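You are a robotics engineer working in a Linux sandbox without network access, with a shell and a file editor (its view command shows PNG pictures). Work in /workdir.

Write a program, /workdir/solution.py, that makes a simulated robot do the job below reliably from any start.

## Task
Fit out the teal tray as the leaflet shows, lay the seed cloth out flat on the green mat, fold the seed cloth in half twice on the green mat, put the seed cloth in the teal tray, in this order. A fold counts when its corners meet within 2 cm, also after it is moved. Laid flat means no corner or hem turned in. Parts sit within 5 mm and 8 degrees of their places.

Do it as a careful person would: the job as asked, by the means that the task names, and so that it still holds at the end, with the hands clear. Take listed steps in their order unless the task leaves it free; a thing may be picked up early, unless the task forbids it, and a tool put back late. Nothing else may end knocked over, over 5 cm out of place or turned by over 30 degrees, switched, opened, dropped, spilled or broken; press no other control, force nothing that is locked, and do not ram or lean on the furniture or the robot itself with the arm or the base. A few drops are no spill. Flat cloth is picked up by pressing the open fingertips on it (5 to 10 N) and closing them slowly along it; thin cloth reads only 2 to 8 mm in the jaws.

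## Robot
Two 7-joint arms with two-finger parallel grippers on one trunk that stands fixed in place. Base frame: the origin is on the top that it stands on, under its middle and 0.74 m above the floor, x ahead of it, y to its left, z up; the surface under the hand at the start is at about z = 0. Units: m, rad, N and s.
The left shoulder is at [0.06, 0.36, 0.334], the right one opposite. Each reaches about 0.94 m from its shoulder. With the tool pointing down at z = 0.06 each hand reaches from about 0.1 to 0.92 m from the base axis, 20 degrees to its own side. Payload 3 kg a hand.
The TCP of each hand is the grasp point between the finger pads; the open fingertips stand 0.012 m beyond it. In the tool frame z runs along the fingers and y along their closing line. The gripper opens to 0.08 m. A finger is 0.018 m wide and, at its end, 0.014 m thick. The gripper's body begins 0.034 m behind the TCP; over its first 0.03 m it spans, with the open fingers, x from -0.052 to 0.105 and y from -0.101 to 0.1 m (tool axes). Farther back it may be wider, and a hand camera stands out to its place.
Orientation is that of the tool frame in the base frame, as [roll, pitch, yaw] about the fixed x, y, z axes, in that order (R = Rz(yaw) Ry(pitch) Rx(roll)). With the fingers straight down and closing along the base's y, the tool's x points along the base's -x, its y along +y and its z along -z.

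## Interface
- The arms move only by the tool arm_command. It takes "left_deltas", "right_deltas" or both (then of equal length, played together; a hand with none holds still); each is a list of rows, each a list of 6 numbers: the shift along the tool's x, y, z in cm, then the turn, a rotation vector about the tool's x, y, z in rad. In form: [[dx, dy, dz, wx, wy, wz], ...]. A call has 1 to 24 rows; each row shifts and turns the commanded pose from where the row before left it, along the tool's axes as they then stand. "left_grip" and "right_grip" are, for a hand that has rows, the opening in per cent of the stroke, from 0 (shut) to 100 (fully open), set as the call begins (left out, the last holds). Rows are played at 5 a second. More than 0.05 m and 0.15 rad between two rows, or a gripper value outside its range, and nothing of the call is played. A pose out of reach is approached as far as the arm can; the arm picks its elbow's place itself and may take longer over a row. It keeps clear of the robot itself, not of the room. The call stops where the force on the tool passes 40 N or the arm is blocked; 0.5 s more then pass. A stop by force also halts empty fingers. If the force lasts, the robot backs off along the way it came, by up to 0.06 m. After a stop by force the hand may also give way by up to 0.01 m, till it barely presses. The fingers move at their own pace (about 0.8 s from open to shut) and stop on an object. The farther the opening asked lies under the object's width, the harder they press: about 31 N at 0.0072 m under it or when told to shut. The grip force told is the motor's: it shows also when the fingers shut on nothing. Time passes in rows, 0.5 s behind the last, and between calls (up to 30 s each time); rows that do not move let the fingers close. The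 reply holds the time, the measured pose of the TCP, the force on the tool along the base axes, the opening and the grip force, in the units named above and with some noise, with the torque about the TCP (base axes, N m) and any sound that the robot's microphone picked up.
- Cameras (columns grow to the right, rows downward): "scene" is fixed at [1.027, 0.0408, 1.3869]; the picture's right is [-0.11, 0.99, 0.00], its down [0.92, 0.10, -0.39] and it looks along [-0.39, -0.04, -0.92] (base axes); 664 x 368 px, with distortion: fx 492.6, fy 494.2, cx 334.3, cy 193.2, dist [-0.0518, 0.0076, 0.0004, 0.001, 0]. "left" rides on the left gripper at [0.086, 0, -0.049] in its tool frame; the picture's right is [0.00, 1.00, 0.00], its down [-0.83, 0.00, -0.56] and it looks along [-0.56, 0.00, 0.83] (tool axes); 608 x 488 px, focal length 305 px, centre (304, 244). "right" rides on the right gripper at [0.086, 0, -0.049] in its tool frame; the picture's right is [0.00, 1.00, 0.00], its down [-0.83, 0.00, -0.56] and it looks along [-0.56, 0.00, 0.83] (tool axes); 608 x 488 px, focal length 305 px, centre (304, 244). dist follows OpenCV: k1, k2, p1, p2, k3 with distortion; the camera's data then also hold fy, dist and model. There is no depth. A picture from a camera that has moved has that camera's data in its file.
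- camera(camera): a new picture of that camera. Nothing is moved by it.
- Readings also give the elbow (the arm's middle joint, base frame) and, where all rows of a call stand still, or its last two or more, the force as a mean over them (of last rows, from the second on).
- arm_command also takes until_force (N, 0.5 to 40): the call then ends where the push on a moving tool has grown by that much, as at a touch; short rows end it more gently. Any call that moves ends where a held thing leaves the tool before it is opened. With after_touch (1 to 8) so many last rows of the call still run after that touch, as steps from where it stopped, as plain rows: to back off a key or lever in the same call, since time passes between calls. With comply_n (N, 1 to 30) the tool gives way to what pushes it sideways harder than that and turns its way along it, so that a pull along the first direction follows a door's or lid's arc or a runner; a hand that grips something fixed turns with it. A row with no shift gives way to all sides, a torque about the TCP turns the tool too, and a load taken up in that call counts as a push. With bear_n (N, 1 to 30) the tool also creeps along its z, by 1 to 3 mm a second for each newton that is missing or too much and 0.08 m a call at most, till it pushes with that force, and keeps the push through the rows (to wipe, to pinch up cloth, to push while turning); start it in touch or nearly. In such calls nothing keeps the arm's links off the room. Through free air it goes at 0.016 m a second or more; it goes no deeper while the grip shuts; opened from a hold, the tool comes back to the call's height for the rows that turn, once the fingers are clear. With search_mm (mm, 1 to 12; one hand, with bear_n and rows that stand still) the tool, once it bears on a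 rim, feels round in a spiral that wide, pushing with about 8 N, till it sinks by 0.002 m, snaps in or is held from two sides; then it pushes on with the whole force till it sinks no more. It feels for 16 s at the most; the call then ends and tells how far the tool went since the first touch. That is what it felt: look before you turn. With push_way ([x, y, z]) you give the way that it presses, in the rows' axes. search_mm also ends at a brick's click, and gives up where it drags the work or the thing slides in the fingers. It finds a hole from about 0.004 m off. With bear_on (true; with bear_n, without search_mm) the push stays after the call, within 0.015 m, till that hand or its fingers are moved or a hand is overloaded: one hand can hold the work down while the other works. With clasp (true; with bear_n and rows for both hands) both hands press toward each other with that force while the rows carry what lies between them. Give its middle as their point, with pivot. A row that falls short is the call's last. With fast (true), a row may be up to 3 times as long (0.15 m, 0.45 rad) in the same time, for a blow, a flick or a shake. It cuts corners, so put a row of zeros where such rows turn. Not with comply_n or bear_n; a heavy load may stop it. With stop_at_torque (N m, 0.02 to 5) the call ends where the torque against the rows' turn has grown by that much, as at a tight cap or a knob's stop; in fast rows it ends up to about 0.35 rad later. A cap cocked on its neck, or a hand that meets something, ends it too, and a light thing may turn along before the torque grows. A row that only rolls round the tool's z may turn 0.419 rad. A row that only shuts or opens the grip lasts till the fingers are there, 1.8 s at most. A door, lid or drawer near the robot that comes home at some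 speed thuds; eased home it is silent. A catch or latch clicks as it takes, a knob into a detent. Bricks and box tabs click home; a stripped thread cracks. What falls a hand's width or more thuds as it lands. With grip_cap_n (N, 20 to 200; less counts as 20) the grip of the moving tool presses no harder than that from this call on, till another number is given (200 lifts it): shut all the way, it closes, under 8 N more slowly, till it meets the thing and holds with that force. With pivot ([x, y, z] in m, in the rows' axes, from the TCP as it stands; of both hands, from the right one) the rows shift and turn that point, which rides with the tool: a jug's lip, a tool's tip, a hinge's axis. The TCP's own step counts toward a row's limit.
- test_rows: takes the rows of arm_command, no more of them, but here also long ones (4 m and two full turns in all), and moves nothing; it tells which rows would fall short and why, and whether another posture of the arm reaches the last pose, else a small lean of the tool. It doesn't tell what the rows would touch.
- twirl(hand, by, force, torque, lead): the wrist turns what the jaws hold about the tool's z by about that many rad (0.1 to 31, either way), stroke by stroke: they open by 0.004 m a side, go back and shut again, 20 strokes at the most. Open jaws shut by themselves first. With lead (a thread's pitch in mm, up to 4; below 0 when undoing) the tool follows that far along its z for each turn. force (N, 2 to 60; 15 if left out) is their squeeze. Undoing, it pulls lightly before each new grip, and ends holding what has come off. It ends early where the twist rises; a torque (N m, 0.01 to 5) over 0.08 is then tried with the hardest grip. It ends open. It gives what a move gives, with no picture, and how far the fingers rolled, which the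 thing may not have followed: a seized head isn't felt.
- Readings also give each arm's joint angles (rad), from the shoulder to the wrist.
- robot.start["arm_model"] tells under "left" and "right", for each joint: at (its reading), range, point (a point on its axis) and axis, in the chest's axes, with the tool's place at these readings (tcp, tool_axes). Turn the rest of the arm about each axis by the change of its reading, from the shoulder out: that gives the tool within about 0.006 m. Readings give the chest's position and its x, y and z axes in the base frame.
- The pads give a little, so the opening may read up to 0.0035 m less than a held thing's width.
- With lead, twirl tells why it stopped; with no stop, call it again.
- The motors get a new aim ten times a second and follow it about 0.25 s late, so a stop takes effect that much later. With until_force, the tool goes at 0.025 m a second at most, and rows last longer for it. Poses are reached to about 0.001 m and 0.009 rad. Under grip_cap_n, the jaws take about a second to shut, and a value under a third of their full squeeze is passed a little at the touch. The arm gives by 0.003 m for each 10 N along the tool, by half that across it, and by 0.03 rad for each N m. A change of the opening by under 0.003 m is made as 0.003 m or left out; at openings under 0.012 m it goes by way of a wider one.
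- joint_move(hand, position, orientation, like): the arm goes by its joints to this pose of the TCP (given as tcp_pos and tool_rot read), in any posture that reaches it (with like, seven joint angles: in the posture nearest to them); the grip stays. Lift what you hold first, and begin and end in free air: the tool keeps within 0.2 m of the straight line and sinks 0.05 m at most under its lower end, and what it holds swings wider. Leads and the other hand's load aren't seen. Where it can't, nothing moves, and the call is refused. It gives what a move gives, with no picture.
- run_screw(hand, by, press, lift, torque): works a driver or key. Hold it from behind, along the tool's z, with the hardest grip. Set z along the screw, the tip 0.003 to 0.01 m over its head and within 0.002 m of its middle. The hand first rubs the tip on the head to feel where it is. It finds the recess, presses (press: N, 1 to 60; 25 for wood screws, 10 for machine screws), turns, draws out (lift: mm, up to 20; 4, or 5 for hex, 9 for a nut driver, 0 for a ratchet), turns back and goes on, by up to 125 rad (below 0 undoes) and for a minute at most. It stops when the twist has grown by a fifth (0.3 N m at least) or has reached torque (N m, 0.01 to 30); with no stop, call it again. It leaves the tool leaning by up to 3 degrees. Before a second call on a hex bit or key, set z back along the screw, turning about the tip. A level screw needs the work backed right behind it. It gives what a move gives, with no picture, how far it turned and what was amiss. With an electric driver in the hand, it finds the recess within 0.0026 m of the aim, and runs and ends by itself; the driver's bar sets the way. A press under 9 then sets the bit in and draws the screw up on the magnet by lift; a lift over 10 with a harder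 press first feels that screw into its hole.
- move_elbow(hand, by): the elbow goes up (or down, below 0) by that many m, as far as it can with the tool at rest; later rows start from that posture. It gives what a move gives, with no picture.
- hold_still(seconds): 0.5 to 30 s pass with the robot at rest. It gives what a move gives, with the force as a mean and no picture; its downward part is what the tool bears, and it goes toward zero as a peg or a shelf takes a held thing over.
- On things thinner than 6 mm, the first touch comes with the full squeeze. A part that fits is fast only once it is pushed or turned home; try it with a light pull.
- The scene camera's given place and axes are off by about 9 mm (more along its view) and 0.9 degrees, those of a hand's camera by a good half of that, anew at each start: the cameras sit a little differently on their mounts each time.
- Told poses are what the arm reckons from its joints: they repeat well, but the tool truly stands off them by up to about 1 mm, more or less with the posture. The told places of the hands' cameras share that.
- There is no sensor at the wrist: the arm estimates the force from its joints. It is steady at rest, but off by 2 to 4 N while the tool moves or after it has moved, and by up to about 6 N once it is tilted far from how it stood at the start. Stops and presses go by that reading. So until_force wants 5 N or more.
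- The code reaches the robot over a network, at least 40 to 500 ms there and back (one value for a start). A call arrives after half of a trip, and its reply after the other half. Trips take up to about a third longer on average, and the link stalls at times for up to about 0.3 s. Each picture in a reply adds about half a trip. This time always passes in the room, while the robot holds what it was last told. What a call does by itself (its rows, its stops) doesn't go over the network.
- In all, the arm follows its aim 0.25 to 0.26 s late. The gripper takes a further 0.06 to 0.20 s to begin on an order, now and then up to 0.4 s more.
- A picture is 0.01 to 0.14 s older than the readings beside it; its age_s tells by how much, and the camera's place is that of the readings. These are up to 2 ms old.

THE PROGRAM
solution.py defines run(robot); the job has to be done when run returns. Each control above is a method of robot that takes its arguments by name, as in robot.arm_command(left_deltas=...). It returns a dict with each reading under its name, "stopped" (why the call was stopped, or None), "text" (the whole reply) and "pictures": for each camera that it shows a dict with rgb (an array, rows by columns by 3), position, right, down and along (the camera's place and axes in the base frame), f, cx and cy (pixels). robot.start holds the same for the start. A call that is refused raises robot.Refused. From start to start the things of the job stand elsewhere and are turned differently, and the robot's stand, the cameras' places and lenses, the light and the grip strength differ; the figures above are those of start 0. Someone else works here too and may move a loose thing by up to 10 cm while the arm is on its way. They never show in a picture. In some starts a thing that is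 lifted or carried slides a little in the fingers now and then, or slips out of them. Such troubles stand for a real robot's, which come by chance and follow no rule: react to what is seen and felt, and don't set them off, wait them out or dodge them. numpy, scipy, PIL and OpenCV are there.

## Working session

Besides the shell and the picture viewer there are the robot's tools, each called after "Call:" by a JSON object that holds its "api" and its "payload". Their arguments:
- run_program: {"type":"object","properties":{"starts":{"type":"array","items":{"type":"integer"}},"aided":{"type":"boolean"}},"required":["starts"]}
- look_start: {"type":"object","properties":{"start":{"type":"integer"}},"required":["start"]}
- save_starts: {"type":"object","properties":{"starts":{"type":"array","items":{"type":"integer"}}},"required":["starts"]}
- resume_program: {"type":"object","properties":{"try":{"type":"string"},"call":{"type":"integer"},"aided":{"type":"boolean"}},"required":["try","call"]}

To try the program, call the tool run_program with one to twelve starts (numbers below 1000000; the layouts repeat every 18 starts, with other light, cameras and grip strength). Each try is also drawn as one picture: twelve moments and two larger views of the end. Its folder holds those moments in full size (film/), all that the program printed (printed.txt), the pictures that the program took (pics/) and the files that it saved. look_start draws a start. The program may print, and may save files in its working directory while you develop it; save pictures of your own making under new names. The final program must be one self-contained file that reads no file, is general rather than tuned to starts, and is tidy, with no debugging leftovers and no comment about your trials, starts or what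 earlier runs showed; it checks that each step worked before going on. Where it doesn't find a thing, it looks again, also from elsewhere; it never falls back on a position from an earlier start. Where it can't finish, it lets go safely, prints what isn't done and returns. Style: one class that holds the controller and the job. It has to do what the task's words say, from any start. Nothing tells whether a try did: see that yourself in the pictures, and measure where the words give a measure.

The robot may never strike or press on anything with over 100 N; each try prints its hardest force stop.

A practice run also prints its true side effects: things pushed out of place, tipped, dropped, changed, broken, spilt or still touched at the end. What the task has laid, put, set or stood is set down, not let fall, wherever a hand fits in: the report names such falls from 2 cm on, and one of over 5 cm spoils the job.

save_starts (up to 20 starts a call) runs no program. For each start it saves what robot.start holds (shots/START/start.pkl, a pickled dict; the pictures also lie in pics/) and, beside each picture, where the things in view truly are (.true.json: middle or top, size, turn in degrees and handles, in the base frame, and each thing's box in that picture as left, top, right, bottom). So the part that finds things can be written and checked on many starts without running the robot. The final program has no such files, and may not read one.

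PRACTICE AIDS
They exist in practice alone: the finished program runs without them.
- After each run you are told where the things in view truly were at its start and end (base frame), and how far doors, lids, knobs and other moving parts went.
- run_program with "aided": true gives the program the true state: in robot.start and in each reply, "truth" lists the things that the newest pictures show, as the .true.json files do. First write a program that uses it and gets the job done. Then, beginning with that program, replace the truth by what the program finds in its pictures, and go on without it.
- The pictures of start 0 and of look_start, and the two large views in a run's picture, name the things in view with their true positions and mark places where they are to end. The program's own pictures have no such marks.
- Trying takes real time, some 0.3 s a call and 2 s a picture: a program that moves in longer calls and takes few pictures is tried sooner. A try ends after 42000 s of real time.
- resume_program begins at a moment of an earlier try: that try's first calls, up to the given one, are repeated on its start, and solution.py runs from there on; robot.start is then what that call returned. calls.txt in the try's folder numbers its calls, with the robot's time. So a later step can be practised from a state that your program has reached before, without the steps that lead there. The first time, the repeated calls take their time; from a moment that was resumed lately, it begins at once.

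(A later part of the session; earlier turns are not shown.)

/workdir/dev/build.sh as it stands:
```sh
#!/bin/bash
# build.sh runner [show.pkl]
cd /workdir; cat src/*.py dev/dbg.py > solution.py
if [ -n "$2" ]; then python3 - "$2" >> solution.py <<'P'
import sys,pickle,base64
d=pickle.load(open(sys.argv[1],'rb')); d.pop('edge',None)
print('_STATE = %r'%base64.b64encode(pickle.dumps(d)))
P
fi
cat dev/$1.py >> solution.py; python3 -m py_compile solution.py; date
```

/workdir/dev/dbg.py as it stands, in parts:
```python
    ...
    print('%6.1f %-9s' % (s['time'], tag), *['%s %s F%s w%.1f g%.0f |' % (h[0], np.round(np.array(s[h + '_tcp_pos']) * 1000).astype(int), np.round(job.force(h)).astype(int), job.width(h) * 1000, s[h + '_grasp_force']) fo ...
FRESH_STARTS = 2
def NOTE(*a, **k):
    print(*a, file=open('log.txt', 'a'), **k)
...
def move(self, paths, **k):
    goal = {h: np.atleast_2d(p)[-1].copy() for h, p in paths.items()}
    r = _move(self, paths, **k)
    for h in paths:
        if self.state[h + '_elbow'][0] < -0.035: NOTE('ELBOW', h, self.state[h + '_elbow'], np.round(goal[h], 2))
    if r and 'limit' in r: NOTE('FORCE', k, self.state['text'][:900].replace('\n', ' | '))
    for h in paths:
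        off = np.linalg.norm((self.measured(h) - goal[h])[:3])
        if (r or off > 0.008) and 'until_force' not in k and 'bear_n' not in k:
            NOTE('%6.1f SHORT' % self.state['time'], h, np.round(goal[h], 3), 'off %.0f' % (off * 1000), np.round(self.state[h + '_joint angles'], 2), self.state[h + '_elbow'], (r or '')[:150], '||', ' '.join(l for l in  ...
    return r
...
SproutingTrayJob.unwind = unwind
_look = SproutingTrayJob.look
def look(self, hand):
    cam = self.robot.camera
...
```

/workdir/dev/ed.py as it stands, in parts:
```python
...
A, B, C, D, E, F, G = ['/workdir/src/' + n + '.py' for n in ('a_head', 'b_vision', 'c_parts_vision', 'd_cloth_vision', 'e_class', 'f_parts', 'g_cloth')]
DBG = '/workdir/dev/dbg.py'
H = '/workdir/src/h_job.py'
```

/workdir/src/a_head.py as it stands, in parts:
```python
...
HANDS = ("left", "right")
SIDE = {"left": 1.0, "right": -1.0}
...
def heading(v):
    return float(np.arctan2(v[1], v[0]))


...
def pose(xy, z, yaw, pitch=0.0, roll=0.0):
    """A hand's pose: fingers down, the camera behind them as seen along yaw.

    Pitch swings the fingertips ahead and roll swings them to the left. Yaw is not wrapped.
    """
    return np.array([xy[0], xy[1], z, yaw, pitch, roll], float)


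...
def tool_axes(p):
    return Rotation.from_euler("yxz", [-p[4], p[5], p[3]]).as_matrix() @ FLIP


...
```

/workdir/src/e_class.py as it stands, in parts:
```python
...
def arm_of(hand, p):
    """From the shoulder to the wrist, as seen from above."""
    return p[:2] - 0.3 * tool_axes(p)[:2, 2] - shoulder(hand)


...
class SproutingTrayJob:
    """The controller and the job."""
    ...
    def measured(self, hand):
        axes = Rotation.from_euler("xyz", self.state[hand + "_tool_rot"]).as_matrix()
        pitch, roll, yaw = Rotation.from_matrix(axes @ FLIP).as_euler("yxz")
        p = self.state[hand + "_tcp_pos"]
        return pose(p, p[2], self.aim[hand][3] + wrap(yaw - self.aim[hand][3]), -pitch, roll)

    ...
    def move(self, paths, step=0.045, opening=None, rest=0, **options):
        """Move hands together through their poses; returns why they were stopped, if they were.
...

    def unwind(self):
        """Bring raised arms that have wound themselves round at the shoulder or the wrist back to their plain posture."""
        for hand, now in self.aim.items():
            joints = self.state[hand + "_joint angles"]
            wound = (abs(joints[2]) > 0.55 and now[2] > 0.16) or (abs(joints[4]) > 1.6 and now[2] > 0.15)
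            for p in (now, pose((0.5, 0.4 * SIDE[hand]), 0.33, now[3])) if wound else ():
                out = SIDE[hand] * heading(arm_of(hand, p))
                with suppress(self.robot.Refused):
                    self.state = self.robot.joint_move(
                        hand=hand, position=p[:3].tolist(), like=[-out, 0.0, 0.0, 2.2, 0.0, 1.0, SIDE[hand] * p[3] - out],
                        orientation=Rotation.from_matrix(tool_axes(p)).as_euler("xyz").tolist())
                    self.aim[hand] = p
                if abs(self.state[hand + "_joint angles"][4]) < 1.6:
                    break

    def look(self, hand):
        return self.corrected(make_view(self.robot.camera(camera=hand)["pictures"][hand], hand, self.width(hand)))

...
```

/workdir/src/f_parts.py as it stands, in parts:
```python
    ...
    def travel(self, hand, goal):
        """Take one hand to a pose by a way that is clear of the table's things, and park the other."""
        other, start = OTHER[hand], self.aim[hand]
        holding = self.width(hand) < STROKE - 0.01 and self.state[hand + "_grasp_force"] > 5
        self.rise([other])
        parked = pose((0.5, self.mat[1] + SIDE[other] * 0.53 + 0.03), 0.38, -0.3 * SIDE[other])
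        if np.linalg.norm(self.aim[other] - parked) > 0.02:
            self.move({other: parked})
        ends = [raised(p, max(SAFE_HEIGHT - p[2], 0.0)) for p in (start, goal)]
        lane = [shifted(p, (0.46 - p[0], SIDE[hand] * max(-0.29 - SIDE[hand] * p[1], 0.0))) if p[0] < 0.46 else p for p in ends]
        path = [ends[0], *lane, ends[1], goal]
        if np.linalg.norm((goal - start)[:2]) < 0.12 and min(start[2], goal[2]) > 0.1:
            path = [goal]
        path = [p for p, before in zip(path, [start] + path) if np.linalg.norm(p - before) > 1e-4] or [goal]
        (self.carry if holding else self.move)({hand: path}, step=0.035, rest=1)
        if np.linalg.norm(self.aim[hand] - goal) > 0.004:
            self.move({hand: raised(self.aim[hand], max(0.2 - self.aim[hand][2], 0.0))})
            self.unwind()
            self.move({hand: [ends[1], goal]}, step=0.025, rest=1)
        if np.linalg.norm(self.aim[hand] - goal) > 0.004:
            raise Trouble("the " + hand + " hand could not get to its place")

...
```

```bash
cd /workdir && python3 - <<'E'
p='src/e_class.py'; s=open(p).read()
a=s.index("    def unwind(self):"); b=s.index("    def look(self, hand):")
s=s[:a]+'''    def swing(self, hand, p):
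        """Take a raised hand to a pose by its joints, which leaves the arm in its plain posture with the elbow in."""
        out = SIDE[hand] * heading(arm_of(hand, p))
        with suppress(self.robot.Refused):
            self.state = self.robot.joint_move(
                hand=hand, position=p[:3].tolist(), like=[-out, 0.0, 0.0, 2.2, 0.0, 1.0, SIDE[hand] * p[3] - out],
                orientation=Rotation.from_matrix(tool_axes(p)).as_euler("xyz").tolist())
            self.aim[hand] = self.measured(hand) if self.state["stopped"] else p

    def unwind(self):
        """Bring raised arms that have wound themselves round at the shoulder or the wrist back to their plain posture."""
        for hand, now in self.aim.items():
            joints = self.state[hand + "_joint angles"]
            wound = (abs(joints[2]) > 0.55 and now[2] > 0.16) or (abs(joints[4]) > 1.6 and now[2] > 0.15)
            for p in (now, pose((0.5, 0.4 * SIDE[hand]), 0.33, now[3])) if wound else ():
                self.swing(hand, p)
                if abs(self.state[hand + "_joint angles"][4]) < 1.6:
                    break

'''+s[b:]
open(p,'w').write(s)
p='src/f_parts.py'; s=open(p).read()
s=s.replace('''        if np.linalg.norm(self.aim[other] - parked) > 0.02:
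            self.move({other: parked})
''','''        if np.linalg.norm(self.aim[other] - parked) > 0.02:
            self.swing(other, parked)
            self.move({other: parked})
''')
open(p,'w').write(s)
p='dev/dbg.py'; s=open(p).read()
s=s.replace("if self.state[h + '_elbow'][0] < -0.035: NOTE('ELBOW', h,","if self.state[h + '_elbow'][0] < -0.035 or abs(self.state[h + '_elbow'][1]) > 0.44: NOTE('ELBOW', self.state['time'], h, np.round(self.state[h + '_joint angles'], 2),")
s=s.replace("_look = SproutingTrayJob.look\n","""_swing = SproutingTrayJob.swing
def swing(self, hand, p):
    t, a = self.state['time'], self.aim[hand]
    _swing(self, hand, p)
    if self.state['time'] == t or self.state['stopped'] or 'leant' in self.state['text']: NOTE('SWING', t, hand, np.round(a, 2), np.round(p, 2), 'refused' if self.state['time'] == t else self.state['text'][-300:].replace('\\n', ' | '))
SproutingTrayJob.swing = swing
_look = SproutingTrayJob.look
""",1)
s=s.replace("    if r and 'limit' in r:","    if 'leant' in self.state['text']: NOTE('LEANT', self.state['time'], {h: np.round(g, 2).tolist() for h, g in goal.items()}, [self.state[h + '_elbow'] for h in HANDS], [l for l in self.state['text'].split('\\n') if 'leant' in l])\n    if r and 'limit' in r:")
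open(p,'w').write(s)
E
cat dev/r_all.py; cat dev/sum.sh; sed -n 60,300p src/g_cloth.py
```

```text
#!/bin/bash
cd /workdir; n=${1:-$(ls -d runs/* | tail -1 | sed 's/runs.//; s/_.*//')}
for d in runs/${n}_*; do echo "== $d: $(grep '^show' $d/log.txt | sed 's/show [0-9]* //; s/ *area / /; s/ open.*//; s/sweep /s/' | tr '\n' ' ' | tr -s ' ')"; grep -E "TROUBLE|CN (${2:-FOLDED|END})|slip |FORCE" $d/log.txt | cut -c1-150; done
            self.lower(hand, raised(grips[hand].pose, -0.0088), 0.008)
            for _, gap in grips[hand].stages[1:]:
                self.stay([hand], 1, opening=gap)
        if pressing:
            self.press({hand: grip.pose for hand, grip in pressing.items()}, PINCH_FORCE)
        for stage in zip(*(grip.stages[1:] for grip in pressing.values())):
            self.move({hand: pose(p, self.aim[hand][2], *p[3:]) for hand, (p, _) in zip(pressing, stage)}, step=0.0112, rest=1,
                      bear_n=PINCH_FORCE, **{hand + "_grip": 100 * gap / STROKE for hand, (_, gap) in zip(pressing, stage)})
            jammed = [hand for hand in pressing if np.linalg.norm(self.force(hand)) > 25 or "limit" in (self.state["stopped"] or "")]
            if jammed:
                self.move({hand: raised(self.aim[hand], 0.003) for hand in jammed})
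                break
        LOG('pinch', self)
        self.stay(grips, 2, opening=0.0)
        self.move({hand: raised(self.aim[hand], 0.015) for hand in grips}, opening=0.0, rest=1)
        LOG('lifted', self)

    def pinch(self, grips, least=0.0008, tries=1):
        """Pinch the cloth up with one hand or both; returns whether they hold enough of it.

        A hand that has no grip to make is taken out of the way.
        """
        paths = {hand: [self.rest_pose(hand)] * 2 for hand in HANDS}
        paths.update({hand: [self.apart(hand, grip.pose), raised(grip.pose, 0.12)] for hand, grip in grips.items()})
        self.move(paths)
        missed = grips
        for _ in range(tries):
            self.move({hand: raised(grip.pose, 0.025) for hand, grip in missed.items()}, rest=1,
                      **{hand + "_grip": 100 * grip.opening / STROKE for hand, grip in missed.items()})
            if any(np.linalg.norm((self.aim[hand] - grip.pose)[:2]) > 0.006 for hand, grip in missed.items()):
                NOTE('   NOT THERE')
                break
            self.gather(missed)
            missed = {hand: grip for hand, grip in grips.items() if self.width(hand) < least}
            if not missed:
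                return True
        self.misses += [grip.pose for grip in missed.values()]
        self.let_go(grips)
        return False

    def let_go(self, hands, lift=0.1):
        self.stay(hands, 1, opening=0.03)
        self.move({hand: raised(self.aim[hand], lift) for hand in hands}, rest=1)

    def sweep(self, hem, outward):
        """Smooth a hem out to a point: one finger pins the cloth while the opening jaws slide the other over it."""
        options = [(abs(yaw - self.aim[hand][3]) + 8 * np.linalg.norm(hem - self.aim[hand][:2]), hand, stroke_to(hem, outward, yaw))
                   for hand in HANDS for yaw in heading(outward) + np.pi * np.arange(-2.5, 3)]
        options = [(cost, hand, stroke) for cost, hand, stroke in options if all(self.can_press(hand, *stage) for stage in stroke)]
        if not options:
            NOTE('   no sweep', hem, outward)
            return
        _, hand, stroke = min(options, key=lambda option: option[0])
        start = stroke[0][0]
        self.rise([OTHER[hand]])
        self.move({OTHER[hand]: self.rest_pose(OTHER[hand])})
        self.move({hand: [pose(self.aim[hand], max(self.aim[hand][2], 0.12), *self.aim[hand][3:]), raised(start, 0.1), raised(start, 0.035)]}, opening=0.0)
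        self.press({hand: raised(start, 0.009)}, 6)
        for p, opening in stroke[1:]:
            self.move({hand: pose(p, self.aim[hand][2], *p[3:])}, step=0.0135, rest=1, opening=opening, bear_n=6)
        LOG('swept', self, [hand])
        self.move({hand: raised(self.aim[hand], 0.04)}, rest=1)

    def stroke_corners(self, corners, facing):
        """Glide the fingertips out over both corners of a hem, which lays them down if they stand up."""
        facing = hem_of(corners, facing).facing
        strokes = {}
        for hand, corner in zip(HANDS, sorted(end_of(corners, way(facing)), key=lambda corner: -corner[1])):
            aside = SIDE[hand] * np.sign(np.cos(facing)) * left_of(way(facing))
            yaw = wrap(facing + SIDE[hand] * np.pi / 2) - SIDE[hand] * np.pi / 2
            for pitch in (0.0, 0.07, 0.15):
                end = pose(corner - 0.005 * way(facing) - (GLIDE_OPENING / 2 + 0.011) * aside, GLIDE_HEIGHT + 0.009 * pitch, yaw, pitch)
                start = shifted(raised(end, 0.007), -0.04 * way(facing) - 0.012 * aside)
                if all(in_reach(hand, p) and self.room_at(p, GLIDE_OPENING) > 0.003 for p in (start, end)):
                    strokes[hand] = [self.apart(hand, start), raised(start, 0.1), raised(start, 0.015), start, end]
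                    break
        together = len(strokes) == 2 and gap_between(*(strokes[hand][1] for hand in HANDS)) > 0.015
        NOTE('   stroke', list(strokes), together)
        for hands in [HANDS] if together else [[hand] for hand in strokes]:
            self.move({hand: [self.apart(hand)] + (strokes[hand][:3] if hand in hands else [self.rest_pose(hand)] * 3)
                       for hand in HANDS}, opening=GLIDE_OPENING, rest=1)
            self.move({hand: strokes[hand][3:] for hand in hands}, step=0.005, until_force=7)
            LOG('stroked', self)
            self.move({hand: raised(self.aim[hand], 0.1) for hand in hands}, step=0.025)

    # ------------------------------------------------------------ laying the cloth flat

    def choose_tip(self, edge):
        """The grip for one hand on the tip that sticks out most."""
        options = [(cost - 12 * np.linalg.norm(tip.point - edge.mean(0)) - 4 * tip.point[0] + 0.01 * tip.angle
                    + 0.4 * (way(grip.pose[3]) @ tip.inward < 0) + 0.1 * abs(grip.pose[3] + SIDE[hand] * 2.3)
                    - 6 * SIDE[hand] * self.mat[1], hand, grip)
                   for tip in cloth_tips(edge) for hand in HANDS for cost, grip in self.grips_at(hand, edge, tip)]
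        if not options:
            raise Trouble("no part of the cloth can be reached")
        _, hand, grip = min(options, key=lambda option: option[0])
        return {hand: grip}

    def choose_pair(self, edge, held):
        """The grips for both hands on the most promising two tips, or None."""
        pairs = [(pair_worth(edge, a, b, held), a, b) for a, b in combinations(cloth_tips(edge), 2)]
        best, choice = 0.25, None
        for worth, a, b in sorted(pairs, key=lambda pair: -pair[0]):
            for on_left, on_right in ((a, b), (b, a)) if worth > best else ():
                swing = wrap(np.pi / 2 - heading(on_left.point - on_right.point))
                for (cost_l, left), (cost_r, right) in product(self.grips_at("left", edge, on_left),
                                                               self.grips_at("right", edge, on_right)):
                    askew = abs(left.pose[3] + swing + np.pi / 2) + abs(right.pose[3] + swing - np.pi / 2)
                    score = worth - 0.3 * (cost_l + cost_r) - 0.07 * askew - 0.03 * abs(swing)
                    if score > best and abs(swing) < 2.0 and self.can_pinch({"left": left, "right": right}):
                        best, choice = score, {"left": left, "right": right}
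        return choice

    def whole_hem(self, shape):
        """The grips for both hands near the ends of a straight hem of full length, or None."""
        options = []
        for k, order, insets in product(range(4), (1, -1), product((0.02, 0.035, 0.05, 0.065), repeat=2)):
            along, length = unit(shape.sides[k]), shape.lengths[k]
            swing = wrap(np.pi / 2 - heading(order * along))
            askew = np.abs(unit(shape.sides[[k - 1, (k + 1) % 4]]) @ along).sum()
            if abs(length - CLOTH) < 0.018 and shape.dents[k][0] < 0.02 and askew < 0.45 and abs(swing) < 2.0:
                grips = {hand: hem_grip(shape.corners[k] + (length / 2 + order * SIDE[hand] * (length / 2 - inset)) * along,
                                        left_of(along), -swing - SIDE[hand] * np.pi / 2) for hand, inset in zip(HANDS, insets)}
                options.append((askew + 0.2 * abs(swing) + 5 * sum(insets), grips))
        return next((grips for _, grips in sorted(options, key=lambda option: option[0]) if self.can_pinch(grips)), None)

    def trail(self, hand):
        """Let the cloth hang from one hand, and trail it across the mat; returns where it was let go."""
        side, mat = SIDE[hand], self.mat[:2]
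        yaw = -side * 2.6
        self.move({OTHER[hand]: self.rest_pose(OTHER[hand])})
        start, end = mat + [0.18, 0.16 * side], mat + [-0.08, -0.15 * side]
        self.carry({hand: [raised(self.aim[hand], 0.04), pose(mat, 0.3, yaw), leaning(start, 0.43, yaw, 0.25)]}, rest=3)
        self.carry({hand: [pose(end + 0.15 * (start - end), 0.05, yaw), pose(end, 0.028, -side * np.pi)]}, step=0.03)
        self.let_go([hand])
        return [end]

    def spread(self):
        """Let the cloth hang taut between both hands, and draw it on to the mat; returns where it was let go.

        It is drawn in over the table's edge, which keeps the trailing hem from tucking under.
        """
        left, right = self.aim["left"], self.aim["right"]
        middle, span = (left[:2] + right[:2]) / 2, np.linalg.norm(left[:2] - right[:2])
        start = heading(left - right)
        swing = wrap(np.pi / 2 - start)
        askew = {hand: np.clip(self.aim[hand][3] + swing + SIDE[hand] * np.pi / 2, -1.5, 1.5) for hand in HANDS}

        def line(ahead, z, width, share, lean=0.0):
            return {hand: leaning(self.mat[:2] + [ahead, SIDE[hand] * width / 2], z,
                                  share * askew[hand] - SIDE[hand] * np.pi / 2, lean) for hand in HANDS}

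        share = next((k for k in (1.0, 0.7, 0.4) if gap_between(*line(0.0, 0.4, span, k).values()) > 0.03), 0.0)
        top = line(0.03, 0.38, span, share)
        self.carry({hand: [pose(middle + k * (self.mat[:2] + [0.03, 0.0] - middle) + SIDE[hand] * span / 2 * way(start + k * swing),
                                0.03 + 0.35 * k ** 0.7, self.aim[hand][3] + k * (top[hand][3] - self.aim[hand][3]))
                           for k in (0.03, 0.25, 0.5, 0.75, 1.0)] for hand in HANDS})
        LOG('up', self)
        self.carry(line(0.03, 0.38, 1.4 * CLOTH, share), step=0.01, until_force=5)
        LOG('stretched', self)
        span = min(self.aim["left"][1] - self.aim["right"][1] - 0.005, CLOTH + 0.015)
        ends = product(np.arange(-0.105 if span < CLOTH else -0.045, -0.04, 0.005), (0.0, -0.15, -0.3))
        end, lean = next(((ahead, lean) for ahead, lean in ends
                          if min(map(self.room_at, line(ahead, 0.018, span, share, lean).values())) > 0.008), (-0.04, 0.0))
        self.carry(line(0.25, 0.34, span, share, 0.35), step=0.025, rest=2)
        self.carry({hand: [line(ahead, z, span, share, tilt)[hand]
                           for ahead, z, tilt in ((0.25, 0.24, 0.35), (0.2, 0.17, 0.35), (end + 0.06, 0.045, 0.0))]
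                    for hand in HANDS}, step=0.025)
        self.carry(line(end, 0.018, span, share, lean), step=0.015)
        LOG('laid', self)
        held = [self.aim[hand][:2] for hand in HANDS]
        self.let_go(HANDS, 0.13)
        return held

    def smooth(self, edge):
        """Sweep out the rolled hems and corners of an open cloth, as long as that helps; returns its outline after that."""
        tried, areas, stroked = [], [], False
        while True:
            shape = shape_of(edge)
            if not stroked and is_open(shape) and shape.area > 0.94:
                SHOW(self, edge, {}, 'V[open]')
                for facing in (np.pi, 0.0):
                    self.stroke_corners(hem_crossings(edge), facing)
                edge, stroked = self.see_cloth(), True
                continue
            areas.append(shape.area)
            flaws = [(hem, outward) for hem, outward in flaws_of(shape)
                     if not any(np.linalg.norm(hem - old) < 0.06 and outward @ old_way > 0.9 for old, old_way in tried)]
            in_vain = len(areas) > SWEEPS or (len(areas) > 4 and areas[-1] < areas[-5] + 0.01)
            if in_vain or not flaws or not is_open(shape) or lies_flat(shape):
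                return edge
            SHOW(self, edge, {'left': stroke_to(*flaws[0], heading(flaws[0][1]) + np.pi / 2)[-1][0]}, 'sweep')
            tried.append(flaws[0])
            self.sweep(*flaws[0])
            edge = self.see_cloth()

    def square_up(self, edge):
        """Stretch a flat cloth that is out of square along its shorter diagonal; returns its outline after that.

        It is stretched a little too far, since part of the stretch goes back once the cloth is lifted.
        """
        sense = np.sign(skew_of(edge) - BEST_SKEW)
        for _ in range(3 if abs(skew_of(edge) - BEST_SKEW) > 0.003 else 0):
            excess = sense * (skew_of(edge) - BEST_SKEW) + 0.005
            corners = hem_crossings(edge)
            outward = way(hem_of(corners, np.pi / 2).facing + sense * np.pi / 4)
            poses = {}
            for hand, radius in product(HANDS, np.linspace(0.07, 0.17, 11)):
                p = pose(corners.mean(0) + SIDE[hand] * radius * outward, TIP + 0.01, -SIDE[hand] * np.pi / 2)
                if self.can_press(hand, p, 0.0):
                    poses[hand] = p
            NOTE('   square %.1f' % (1000 * skew_of(edge)), *[np.round(1000 * np.linalg.norm(p[:2] - corners.mean(0))) for p in poses.values()])
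            if excess < 0.003 or len(poses) < 2:
                break
            pull = min(0.002 + excess, 0.016)
            self.move({hand: [raised(p, 0.1), raised(p, 0.025)] for hand, p in poses.items()}, opening=0.0, rest=1)
            self.press(poses, 6)
            self.move({hand: shifted(self.aim[hand], SIDE[hand] * pull / 2 * outward) for hand in HANDS}, step=0.002, rest=2, bear_n=6)
            LOG('pulled', self)
            self.move({hand: raised(self.aim[hand], 0.04) for hand in HANDS}, step=0.01)
            edge = self.see_cloth()
        return edge

    def lay_flat(self):
        """Open the cloth out pass by pass; returns its outline once it lies flat.

        A cloth whose front left corner curls up is turned over, since the folds leave that corner free on top.
        """
        held, areas, turns = [], [], 0
        for passes in range(PASSES):
            edge = self.smooth(self.see_cloth())
            shape = shape_of(edge)
            if lies_flat(shape, np.interp(passes, (8, PASSES), (0.01, 0.018))):
                SHOW(self, edge, {}, 'FLAT %.1f' % (1000 * curl_of(self.views, self.mat, self.leaflet)))
                if curl_of(self.views, self.mat, self.leaflet) < 0.0033 or turns >= 3:
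                    edge = self.square_up(edge)
                    shape = shape_of(edge)
                    if lies_flat(shape, 0.018):
                        return edge
                areas, turns = [], turns + 1
            areas.append(shape.area)
```

```bash
cd /workdir && sed -i 's/^FRESH_STARTS = 2$/FRESH_STARTS = 3/' dev/dbg.py && dev/build.sh r_all
```

```text
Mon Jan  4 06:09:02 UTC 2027
```

Call:
{"api": "run_program", "payload": {"starts": [96,99,101,104,112,116,35,17,65,107], "aided": true}}

```text
start 96: the program ran to its end; ended at 906 s after 500 calls; force stops 0; side effects: none; picture: runs/148_start96/film.png
truly, at the start (base frame, m): teal tray middle [0.542, 0.334, 0.016], turned 89.0 degrees; bamboo lath middle [0.52, -0.45, 0.011], turned 40.0 degrees; bamboo lath middle [0.563, -0.325, 0.022], turned 94.0 degrees; bamboo lath middle [0.559, -0.271, 0.022], turned 94.0 degrees; bamboo lath middle [0.582, -0.175, 0.011], turned 85.0 degrees; seed cloth middle [0.52, 0.046, 0.025], its own corners [[0.619, 0.007, 0.027], [0.556, 0.053, 0.001], [0.426, 0.064, 0.001], [0.55, 0.011, 0.037]], 15% lying open; green mat top [0.51, 0.005, 0.0], turned 90.0 degrees; teal tray top [0.549, 0.334, 0.016], turned 89.0 degrees; parts board middle [0.531, -0.3, 0.014], turned 94.0 degrees; leaflet middle [0.166, -0.018, 0.133], turned 88.0 degrees
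truly, at the end (base frame, m): teal tray middle [0.542, 0.334, 0.016], turned 90.0 degrees; bamboo lath middle [0.547, 0.256, 0.01], turned 89.0 degrees; bamboo lath middle [0.548, 0.36, 0.01], turned -91.0 degrees; bamboo lath middle [0.55, 0.412, 0.01], turned -91.0 degrees; bamboo lath middle [0.548, 0.308, 0.01], turned -91.0 degrees; white seed label middle [0.426, 0.335, 0.053], turned 90.0 degrees; seed cloth middle [0.544, 0.335, 0.021], its own corners [[0.616, 0.257, 0.025], [0.61, 0.258, 0.017], [0.62, 0.259, 0.019], [0.62, 0.26, 0.026]], 25% lying open; green mat top [0.51, 0.005, 0.0], turned 90.0 degrees; teal tray top [0.549, 0.334, 0.016], turned 90.0 degrees; parts board middle [0.531, -0.3, 0.014], turned 94.0 degrees

start 99: the program ran to its end; ended at 1041 s after 569 calls; force stops 0; side effects: none; picture: runs/148_start99/film.png
truly, at the start (base frame, m): teal tray middle [0.514, 0.329, 0.016], turned 95.0 degrees; bamboo lath middle [0.581, -0.47, 0.011], turned -138.0 degrees; bamboo lath middle [0.539, -0.342, 0.022], turned 90.0 degrees; bamboo lath middle [0.539, -0.288, 0.022], turned 90.0 degrees; bamboo lath middle [0.509, -0.213, 0.016], turned 76.0 degrees; white seed label middle [0.37, -0.286, 0.049], turned 90.0 degrees; seed cloth middle [0.452, -0.017, 0.021], its own corners [[0.558, -0.043, 0.018], [0.473, -0.025, 0.001], [0.359, -0.014, 0.001], [0.484, -0.042, 0.034]], 17% lying open; green mat top [0.51, 0.005, 0.0], turned 90.0 degrees; teal tray top [0.521, 0.33, 0.016], turned 95.0 degrees; parts board middle [0.509, -0.315, 0.014], turned 90.0 degrees; leaflet middle [0.163, -0.013, 0.133], turned 91.0 degrees
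truly, at the end (base frame, m): teal tray middle [0.514, 0.328, 0.016], turned 95.0 degrees; bamboo lath middle [0.528, 0.252, 0.01], turned -85.0 degrees; bamboo lath middle [0.523, 0.303, 0.01], turned 95.0 degrees; bamboo lath middle [0.513, 0.406, 0.01], turned 95.0 degrees; bamboo lath middle [0.518, 0.356, 0.01], turned 95.0 degrees; white seed label middle [0.4, 0.317, 0.053], turned 95.0 degrees; seed cloth middle [0.515, 0.332, 0.022], its own corners [[0.601, 0.267, 0.018], [0.592, 0.265, 0.017], [0.597, 0.266, 0.027], [0.603, 0.27, 0.02]], 24% lying open; green mat top [0.51, 0.005, 0.0], turned 90.0 degrees; teal tray top [0.521, 0.329, 0.016], turned 95.0 degrees; parts board middle [0.509, -0.315, 0.014], turned 90.0 degrees

start 101: the program ran to its end; ended at 1092 s after 578 calls; force stops 0; side effects: none; picture: runs/148_start101/film.png
truly, at the start (base frame, m): teal tray middle [0.529, 0.371, 0.016], turned 83.0 degrees; bamboo lath middle [0.586, -0.407, 0.006], turned -100.0 degrees; bamboo lath middle [0.56, -0.287, 0.022], turned 90.0 degrees; bamboo lath middle [0.56, -0.233, 0.022], turned 90.0 degrees; bamboo lath middle [0.56, -0.179, 0.022], turned 90.0 degrees; white seed label middle [0.391, -0.23, 0.049], turned 90.0 degrees; seed cloth middle [0.515, 0.068, 0.025], its own corners [[0.613, 0.069, 0.009], [0.547, 0.085, 0.001], [0.436, 0.126, 0.001], [0.526, 0.015, 0.001]], 16% lying open; green mat top [0.51, 0.055, 0.0], turned 90.0 degrees; teal tray top [0.536, 0.371, 0.016], turned 83.0 degrees; parts board middle [0.53, -0.26, 0.014], turned 90.0 degrees
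truly, at the end (base frame, m): teal tray middle [0.529, 0.372, 0.016], turned 83.0 degrees; bamboo lath middle [0.525, 0.295, 0.01], turned 83.0 degrees; bamboo lath middle [0.531, 0.345, 0.01], turned 83.0 degrees; bamboo lath middle [0.538, 0.398, 0.01], turned 83.0 degrees; bamboo lath middle [0.543, 0.449, 0.01], turned 83.0 degrees; white seed label middle [0.416, 0.386, 0.053], turned 83.0 degrees; seed cloth middle [0.535, 0.374, 0.022], its own corners [[0.605, 0.297, 0.017], [0.613, 0.303, 0.018], [0.613, 0.298, 0.018], [0.605, 0.298, 0.024]], 24% lying open; green mat top [0.51, 0.055, 0.0], turned 90.0 degrees; teal tray top [0.535, 0.371, 0.016], turned 83.0 degrees; parts board middle [0.53, -0.26, 0.014], turned 90.0 degrees

start 104: the program ran to its end; ended at 852 s after 460 calls; force stops 0; side effects: none; picture: runs/148_start104/film.png
truly, at the start (base frame, m): teal tray middle [0.507, 0.321, 0.016], turned 87.0 degrees; bamboo lath middle [0.511, -0.497, 0.011], turned 165.0 degrees; bamboo lath middle [0.546, -0.349, 0.022], turned 88.0 degrees; bamboo lath middle [0.548, -0.295, 0.022], turned 88.0 degrees; bamboo lath middle [0.549, -0.241, 0.022], turned 88.0 degrees; white seed label middle [0.379, -0.286, 0.049], turned 88.0 degrees; seed cloth middle [0.446, 0.018, 0.025], its own corners [[0.547, 0.01, 0.008], [0.459, 0.01, 0.001], [0.386, 0.028, 0.001], [0.476, -0.001, 0.039]], 16% lying open; green mat top [0.51, 0.005, 0.0], turned 90.0 degrees; teal tray top [0.514, 0.321, 0.016], turned 87.0 degrees; parts board middle [0.517, -0.321, 0.014], turned 88.0 degrees; leaflet middle [0.194, -0.019, 0.133], turned 93.0 degrees
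truly, at the end (base frame, m): teal tray middle [0.507, 0.32, 0.016], turned 87.0 degrees; bamboo lath middle [0.509, 0.242, 0.01], turned -93.0 degrees; bamboo lath middle [0.512, 0.294, 0.01], turned 87.0 degrees; bamboo lath middle [0.515, 0.346, 0.01], turned 87.0 degrees; bamboo lath middle [0.516, 0.397, 0.01], turned 87.0 degrees; white seed label middle [0.392, 0.325, 0.053], turned 87.0 degrees; seed cloth middle [0.509, 0.323, 0.023], its own corners [[0.581, 0.248, 0.017], [0.574, 0.248, 0.024], [0.586, 0.248, 0.027], [0.585, 0.252, 0.02]], 24% lying open; green mat top [0.51, 0.005, 0.0], turned 90.0 degrees; teal tray top [0.514, 0.32, 0.016], turned 87.0 degrees; parts board middle [0.517, -0.321, 0.014], turned 88.0 degrees; leaflet middle [0.194, -0.019, 0.133], turned 93.0 degrees

start 112: the program ran to its end; ended at 1165 s after 622 calls; force stops 0; side effects: none; picture: runs/148_start112/film.png
truly, at the start (base frame, m): teal tray middle [0.522, 0.372, 0.016], turned 94.0 degrees; bamboo lath middle [0.356, -0.233, 0.006], turned 4.0 degrees; bamboo lath middle [0.56, -0.287, 0.022], turned 90.0 degrees; bamboo lath middle [0.56, -0.233, 0.022], turned 90.0 degrees; bamboo lath middle [0.577, -0.146, 0.012], turned 175.0 degrees; white seed label middle [0.391, -0.23, 0.049], turned 90.0 degrees; seed cloth middle [0.447, 0.104, 0.026], its own corners [[0.55, 0.122, 0.013], [0.466, 0.117, 0.001], [0.357, 0.12, 0.001], [0.464, 0.063, 0.04]], 15% lying open; green mat top [0.51, 0.055, 0.0], turned 90.0 degrees; teal tray top [0.528, 0.372, 0.016], turned 94.0 degrees; parts board middle [0.53, -0.26, 0.014], turned 90.0 degrees; leaflet middle [0.176, 0.078, 0.133], turned 85.0 degrees
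truly, at the end (base frame, m): teal tray middle [0.521, 0.374, 0.016], turned 94.0 degrees; bamboo lath middle [0.533, 0.298, 0.01], turned 94.0 degrees; bamboo lath middle [0.53, 0.349, 0.01], turned -87.0 degrees; bamboo lath middle [0.523, 0.453, 0.01], turned 93.0 degrees; bamboo lath middle [0.527, 0.401, 0.01], turned -87.0 degrees; white seed label middle [0.406, 0.367, 0.053], turned 93.0 degrees; seed cloth middle [0.526, 0.377, 0.022], its own corners [[0.61, 0.312, 0.021], [0.606, 0.314, 0.018], [0.611, 0.317, 0.017], [0.613, 0.313, 0.019]], 24% lying open; green mat top [0.51, 0.055, 0.0], turned 90.0 degrees; teal tray top [0.528, 0.375, 0.016], turned 94.0 degrees; parts board middle [0.53, -0.26, 0.014], turned 90.0 degrees

start 116: the program ran to its end; ended at 937 s after 541 calls; force stops 0; side effects: none; picture: runs/148_start116/film.png
truly, at the start (base frame, m): teal tray middle [0.53, 0.331, 0.016], turned 84.0 degrees; bamboo lath middle [0.58, -0.466, 0.016], turned 148.0 degrees; bamboo lath middle [0.547, -0.345, 0.022], turned 94.0 degrees; bamboo lath middle [0.543, -0.291, 0.022], turned 94.0 degrees; bamboo lath middle [0.599, -0.211, 0.016], turned 101.0 degrees; white seed label middle [0.374, -0.3, 0.049], turned 94.0 degrees; seed cloth middle [0.433, 0.049, 0.026], its own corners [[0.541, 0.042, 0.011], [0.457, 0.052, 0.002], [0.346, 0.091, 0.001], [0.447, 0.005, 0.024]], 15% lying open; green mat top [0.51, 0.005, 0.0], turned 90.0 degrees; teal tray top [0.537, 0.33, 0.016], turned 84.0 degrees; parts board middle [0.515, -0.32, 0.014], turned 94.0 degrees; leaflet middle [0.196, -0.021, 0.133], turned 81.0 degrees
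truly, at the end (base frame, m): teal tray middle [0.53, 0.332, 0.016], turned 84.0 degrees; bamboo lath middle [0.528, 0.254, 0.01], turned -96.0 degrees; bamboo lath middle [0.539, 0.357, 0.01], turned -96.0 degrees; bamboo lath middle [0.544, 0.409, 0.01], turned -96.0 degrees; bamboo lath middle [0.533, 0.306, 0.01], turned 84.0 degrees; white seed label middle [0.415, 0.343, 0.053], turned 84.0 degrees; seed cloth middle [0.535, 0.335, 0.022], its own corners [[0.605, 0.255, 0.029], [0.608, 0.258, 0.025], [0.608, 0.257, 0.02], [0.601, 0.256, 0.017]], 24% lying open; green mat top [0.51, 0.005, 0.0], turned 90.0 degrees; teal tray top [0.537, 0.331, 0.016], turned 84.0 degrees; parts board middle [0.515, -0.32, 0.014], turned 94.0 degrees

start 35: the program ran to its end; ended at 1009 s after 572 calls; force stops 0; side effects: none; picture: runs/148_start35/film.png
truly, at the start (base frame, m): teal tray middle [0.522, 0.37, 0.016], turned 86.0 degrees; bamboo lath middle [0.461, -0.39, 0.012], turned -86.0 degrees; bamboo lath middle [0.539, -0.297, 0.022], turned 95.0 degrees; bamboo lath middle [0.535, -0.243, 0.022], turned 95.0 degrees; bamboo lath middle [0.529, -0.156, 0.006], turned -85.0 degrees; white seed label middle [0.366, -0.255, 0.049], turned 95.0 degrees; seed cloth middle [0.513, 0.03, 0.025], its own corners [[0.621, 0.017, 0.031], [0.548, 0.04, 0.001], [0.424, 0.037, 0.001], [0.541, 0.002, 0.033]], 15% lying open; green mat top [0.51, 0.055, 0.0], turned 90.0 degrees; teal tray top [0.529, 0.37, 0.016], turned 86.0 degrees; parts board middle [0.507, -0.273, 0.014], turned 95.0 degrees; leaflet middle [0.189, 0.063, 0.133], turned 84.0 degrees
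truly, at the end (base frame, m): teal tray middle [0.522, 0.371, 0.016], turned 86.0 degrees; bamboo lath middle [0.524, 0.294, 0.01], turned 86.0 degrees; bamboo lath middle [0.531, 0.397, 0.01], turned 86.0 degrees; bamboo lath middle [0.534, 0.449, 0.01], turned 86.0 degrees; bamboo lath middle [0.529, 0.345, 0.01], turned -93.0 degrees; white seed label middle [0.407, 0.378, 0.053], turned 86.0 degrees; seed cloth middle [0.522, 0.372, 0.021], its own corners [[0.593, 0.293, 0.021], [0.586, 0.292, 0.022], [0.592, 0.294, 0.028], [0.592, 0.295, 0.022]], 25% lying open; green mat top [0.51, 0.055, 0.0], turned 90.0 degrees; teal tray top [0.529, 0.371, 0.016], turned 86.0 degrees; parts board middle [0.507, -0.273, 0.014], turned 95.0 degrees; leaflet middle [0.189, 0.063, 0.133], turned 84.0 degrees

start 17: the program ran to its end; ended at 888 s after 513 calls; force stops 0; side effects: none; picture: runs/148_start17/film.png
truly, at the start (base frame, m): teal tray middle [0.522, 0.37, 0.016], turned 86.0 degrees; bamboo lath middle [0.461, -0.39, 0.012], turned -86.0 degrees; bamboo lath middle [0.539, -0.297, 0.022], turned 95.0 degrees; bamboo lath middle [0.535, -0.243, 0.022], turned 95.0 degrees; bamboo lath middle [0.529, -0.156, 0.006], turned -85.0 degrees; white seed label middle [0.366, -0.255, 0.049], turned 95.0 degrees; seed cloth middle [0.513, 0.03, 0.025], its own corners [[0.621, 0.017, 0.031], [0.548, 0.04, 0.001], [0.424, 0.037, 0.001], [0.541, 0.002, 0.033]], 15% lying open; green mat top [0.51, 0.055, 0.0], turned 90.0 degrees; teal tray top [0.529, 0.37, 0.016], turned 86.0 degrees; parts board middle [0.507, -0.273, 0.014], turned 95.0 degrees; leaflet middle [0.189, 0.063, 0.133], turned 84.0 degrees
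truly, at the end (base frame, m): teal tray middle [0.522, 0.369, 0.016], turned 87.0 degrees; bamboo lath middle [0.53, 0.395, 0.01], turned 87.0 degrees; bamboo lath middle [0.523, 0.29, 0.01], turned 87.0 degrees; bamboo lath middle [0.533, 0.446, 0.01], turned 86.0 degrees; bamboo lath middle [0.527, 0.343, 0.01], turned -94.0 degrees; white seed label middle [0.406, 0.376, 0.053], turned 87.0 degrees; seed cloth middle [0.525, 0.369, 0.021], its own corners [[0.591, 0.287, 0.021], [0.585, 0.286, 0.02], [0.59, 0.287, 0.024], [0.593, 0.288, 0.023]], 25% lying open; green mat top [0.51, 0.055, 0.0], turned 90.0 degrees; teal tray top [0.528, 0.368, 0.016], turned 87.0 degrees; parts board middle [0.507, -0.273, 0.014], turned 95.0 degrees; leaflet middle [0.189, 0.063, 0.133], turned 84.0 degrees

start 65: the program ran to its end; ended at 1159 s after 699 calls; force stops 0; side effects: none; picture: runs/148_start65/film.png
truly, at the start (base frame, m): teal tray middle [0.529, 0.371, 0.016], turned 83.0 degrees; bamboo lath middle [0.586, -0.407, 0.006], turned -100.0 degrees; bamboo lath middle [0.56, -0.287, 0.022], turned 90.0 degrees; bamboo lath middle [0.56, -0.233, 0.022], turned 90.0 degrees; bamboo lath middle [0.56, -0.179, 0.022], turned 90.0 degrees; white seed label middle [0.391, -0.23, 0.049], turned 90.0 degrees; seed cloth middle [0.515, 0.068, 0.025], its own corners [[0.613, 0.069, 0.009], [0.547, 0.085, 0.001], [0.436, 0.126, 0.001], [0.526, 0.015, 0.001]], 16% lying open; green mat top [0.51, 0.055, 0.0], turned 90.0 degrees; teal tray top [0.536, 0.371, 0.016], turned 83.0 degrees; parts board middle [0.53, -0.26, 0.014], turned 90.0 degrees; leaflet middle [0.196, 0.027, 0.133], turned 100.0 degrees
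truly, at the end (base frame, m): teal tray middle [0.529, 0.371, 0.016], turned 83.0 degrees; bamboo lath middle [0.527, 0.293, 0.01], turned -97.0 degrees; bamboo lath middle [0.534, 0.345, 0.01], turned 83.0 degrees; bamboo lath middle [0.539, 0.396, 0.01], turned 83.0 degrees; bamboo lath middle [0.545, 0.448, 0.01], turned 83.0 degrees; white seed label middle [0.414, 0.384, 0.053], turned 83.0 degrees; seed cloth middle [0.532, 0.373, 0.021], its own corners [[0.604, 0.293, 0.022], [0.598, 0.293, 0.02], [0.602, 0.296, 0.025], [0.604, 0.3, 0.021]], 25% lying open; green mat top [0.51, 0.055, 0.0], turned 90.0 degrees; teal tray top [0.536, 0.37, 0.016], turned 83.0 degrees; parts board middle [0.53, -0.26, 0.014], turned 90.0 degrees

start 107: the program ran to its end; ended at 1747 s after 1003 calls; force stops 0; side effects: none; picture: runs/148_start107/film.png
truly, at the start (base frame, m): teal tray middle [0.522, 0.37, 0.016], turned 86.0 degrees; bamboo lath middle [0.461, -0.39, 0.012], turned -86.0 degrees; bamboo lath middle [0.539, -0.297, 0.022], turned 95.0 degrees; bamboo lath middle [0.535, -0.243, 0.022], turned 95.0 degrees; bamboo lath middle [0.529, -0.156, 0.006], turned -85.0 degrees; white seed label middle [0.366, -0.255, 0.049], turned 95.0 degrees; seed cloth middle [0.513, 0.03, 0.025], its own corners [[0.621, 0.017, 0.031], [0.548, 0.04, 0.001], [0.424, 0.037, 0.001], [0.541, 0.002, 0.033]], 15% lying open; green mat top [0.51, 0.055, 0.0], turned 90.0 degrees; teal tray top [0.529, 0.37, 0.016], turned 86.0 degrees; parts board middle [0.507, -0.273, 0.014], turned 95.0 degrees; leaflet middle [0.189, 0.063, 0.133], turned 84.0 degrees
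truly, at the end (base frame, m): teal tray middle [0.522, 0.372, 0.016], turned 86.0 degrees; bamboo lath middle [0.531, 0.399, 0.01], turned 86.0 degrees; bamboo lath middle [0.527, 0.347, 0.01], turned 86.0 degrees; bamboo lath middle [0.533, 0.45, 0.01], turned 86.0 degrees; bamboo lath middle [0.524, 0.295, 0.01], turned -94.0 degrees; white seed label middle [0.407, 0.381, 0.053], turned 86.0 degrees; seed cloth middle [0.591, 0.041, 0.004], its own corners [[0.651, -0.041, 0.001], [0.662, -0.033, 0.005], [0.673, -0.03, 0.006], [0.664, -0.036, 0.002]], 27% lying open; green mat top [0.51, 0.055, 0.0], turned 90.0 degrees; teal tray top [0.529, 0.372, 0.016], turned 86.0 degrees; parts board middle [0.507, -0.273, 0.014], turned 95.0 degrees; leaflet middle [0.189, 0.063, 0.133], turned 84.0 degrees
Stopped, because the cloth's corners do not meet. Not done: fold the cloth twice; put the cloth in the tray.
```

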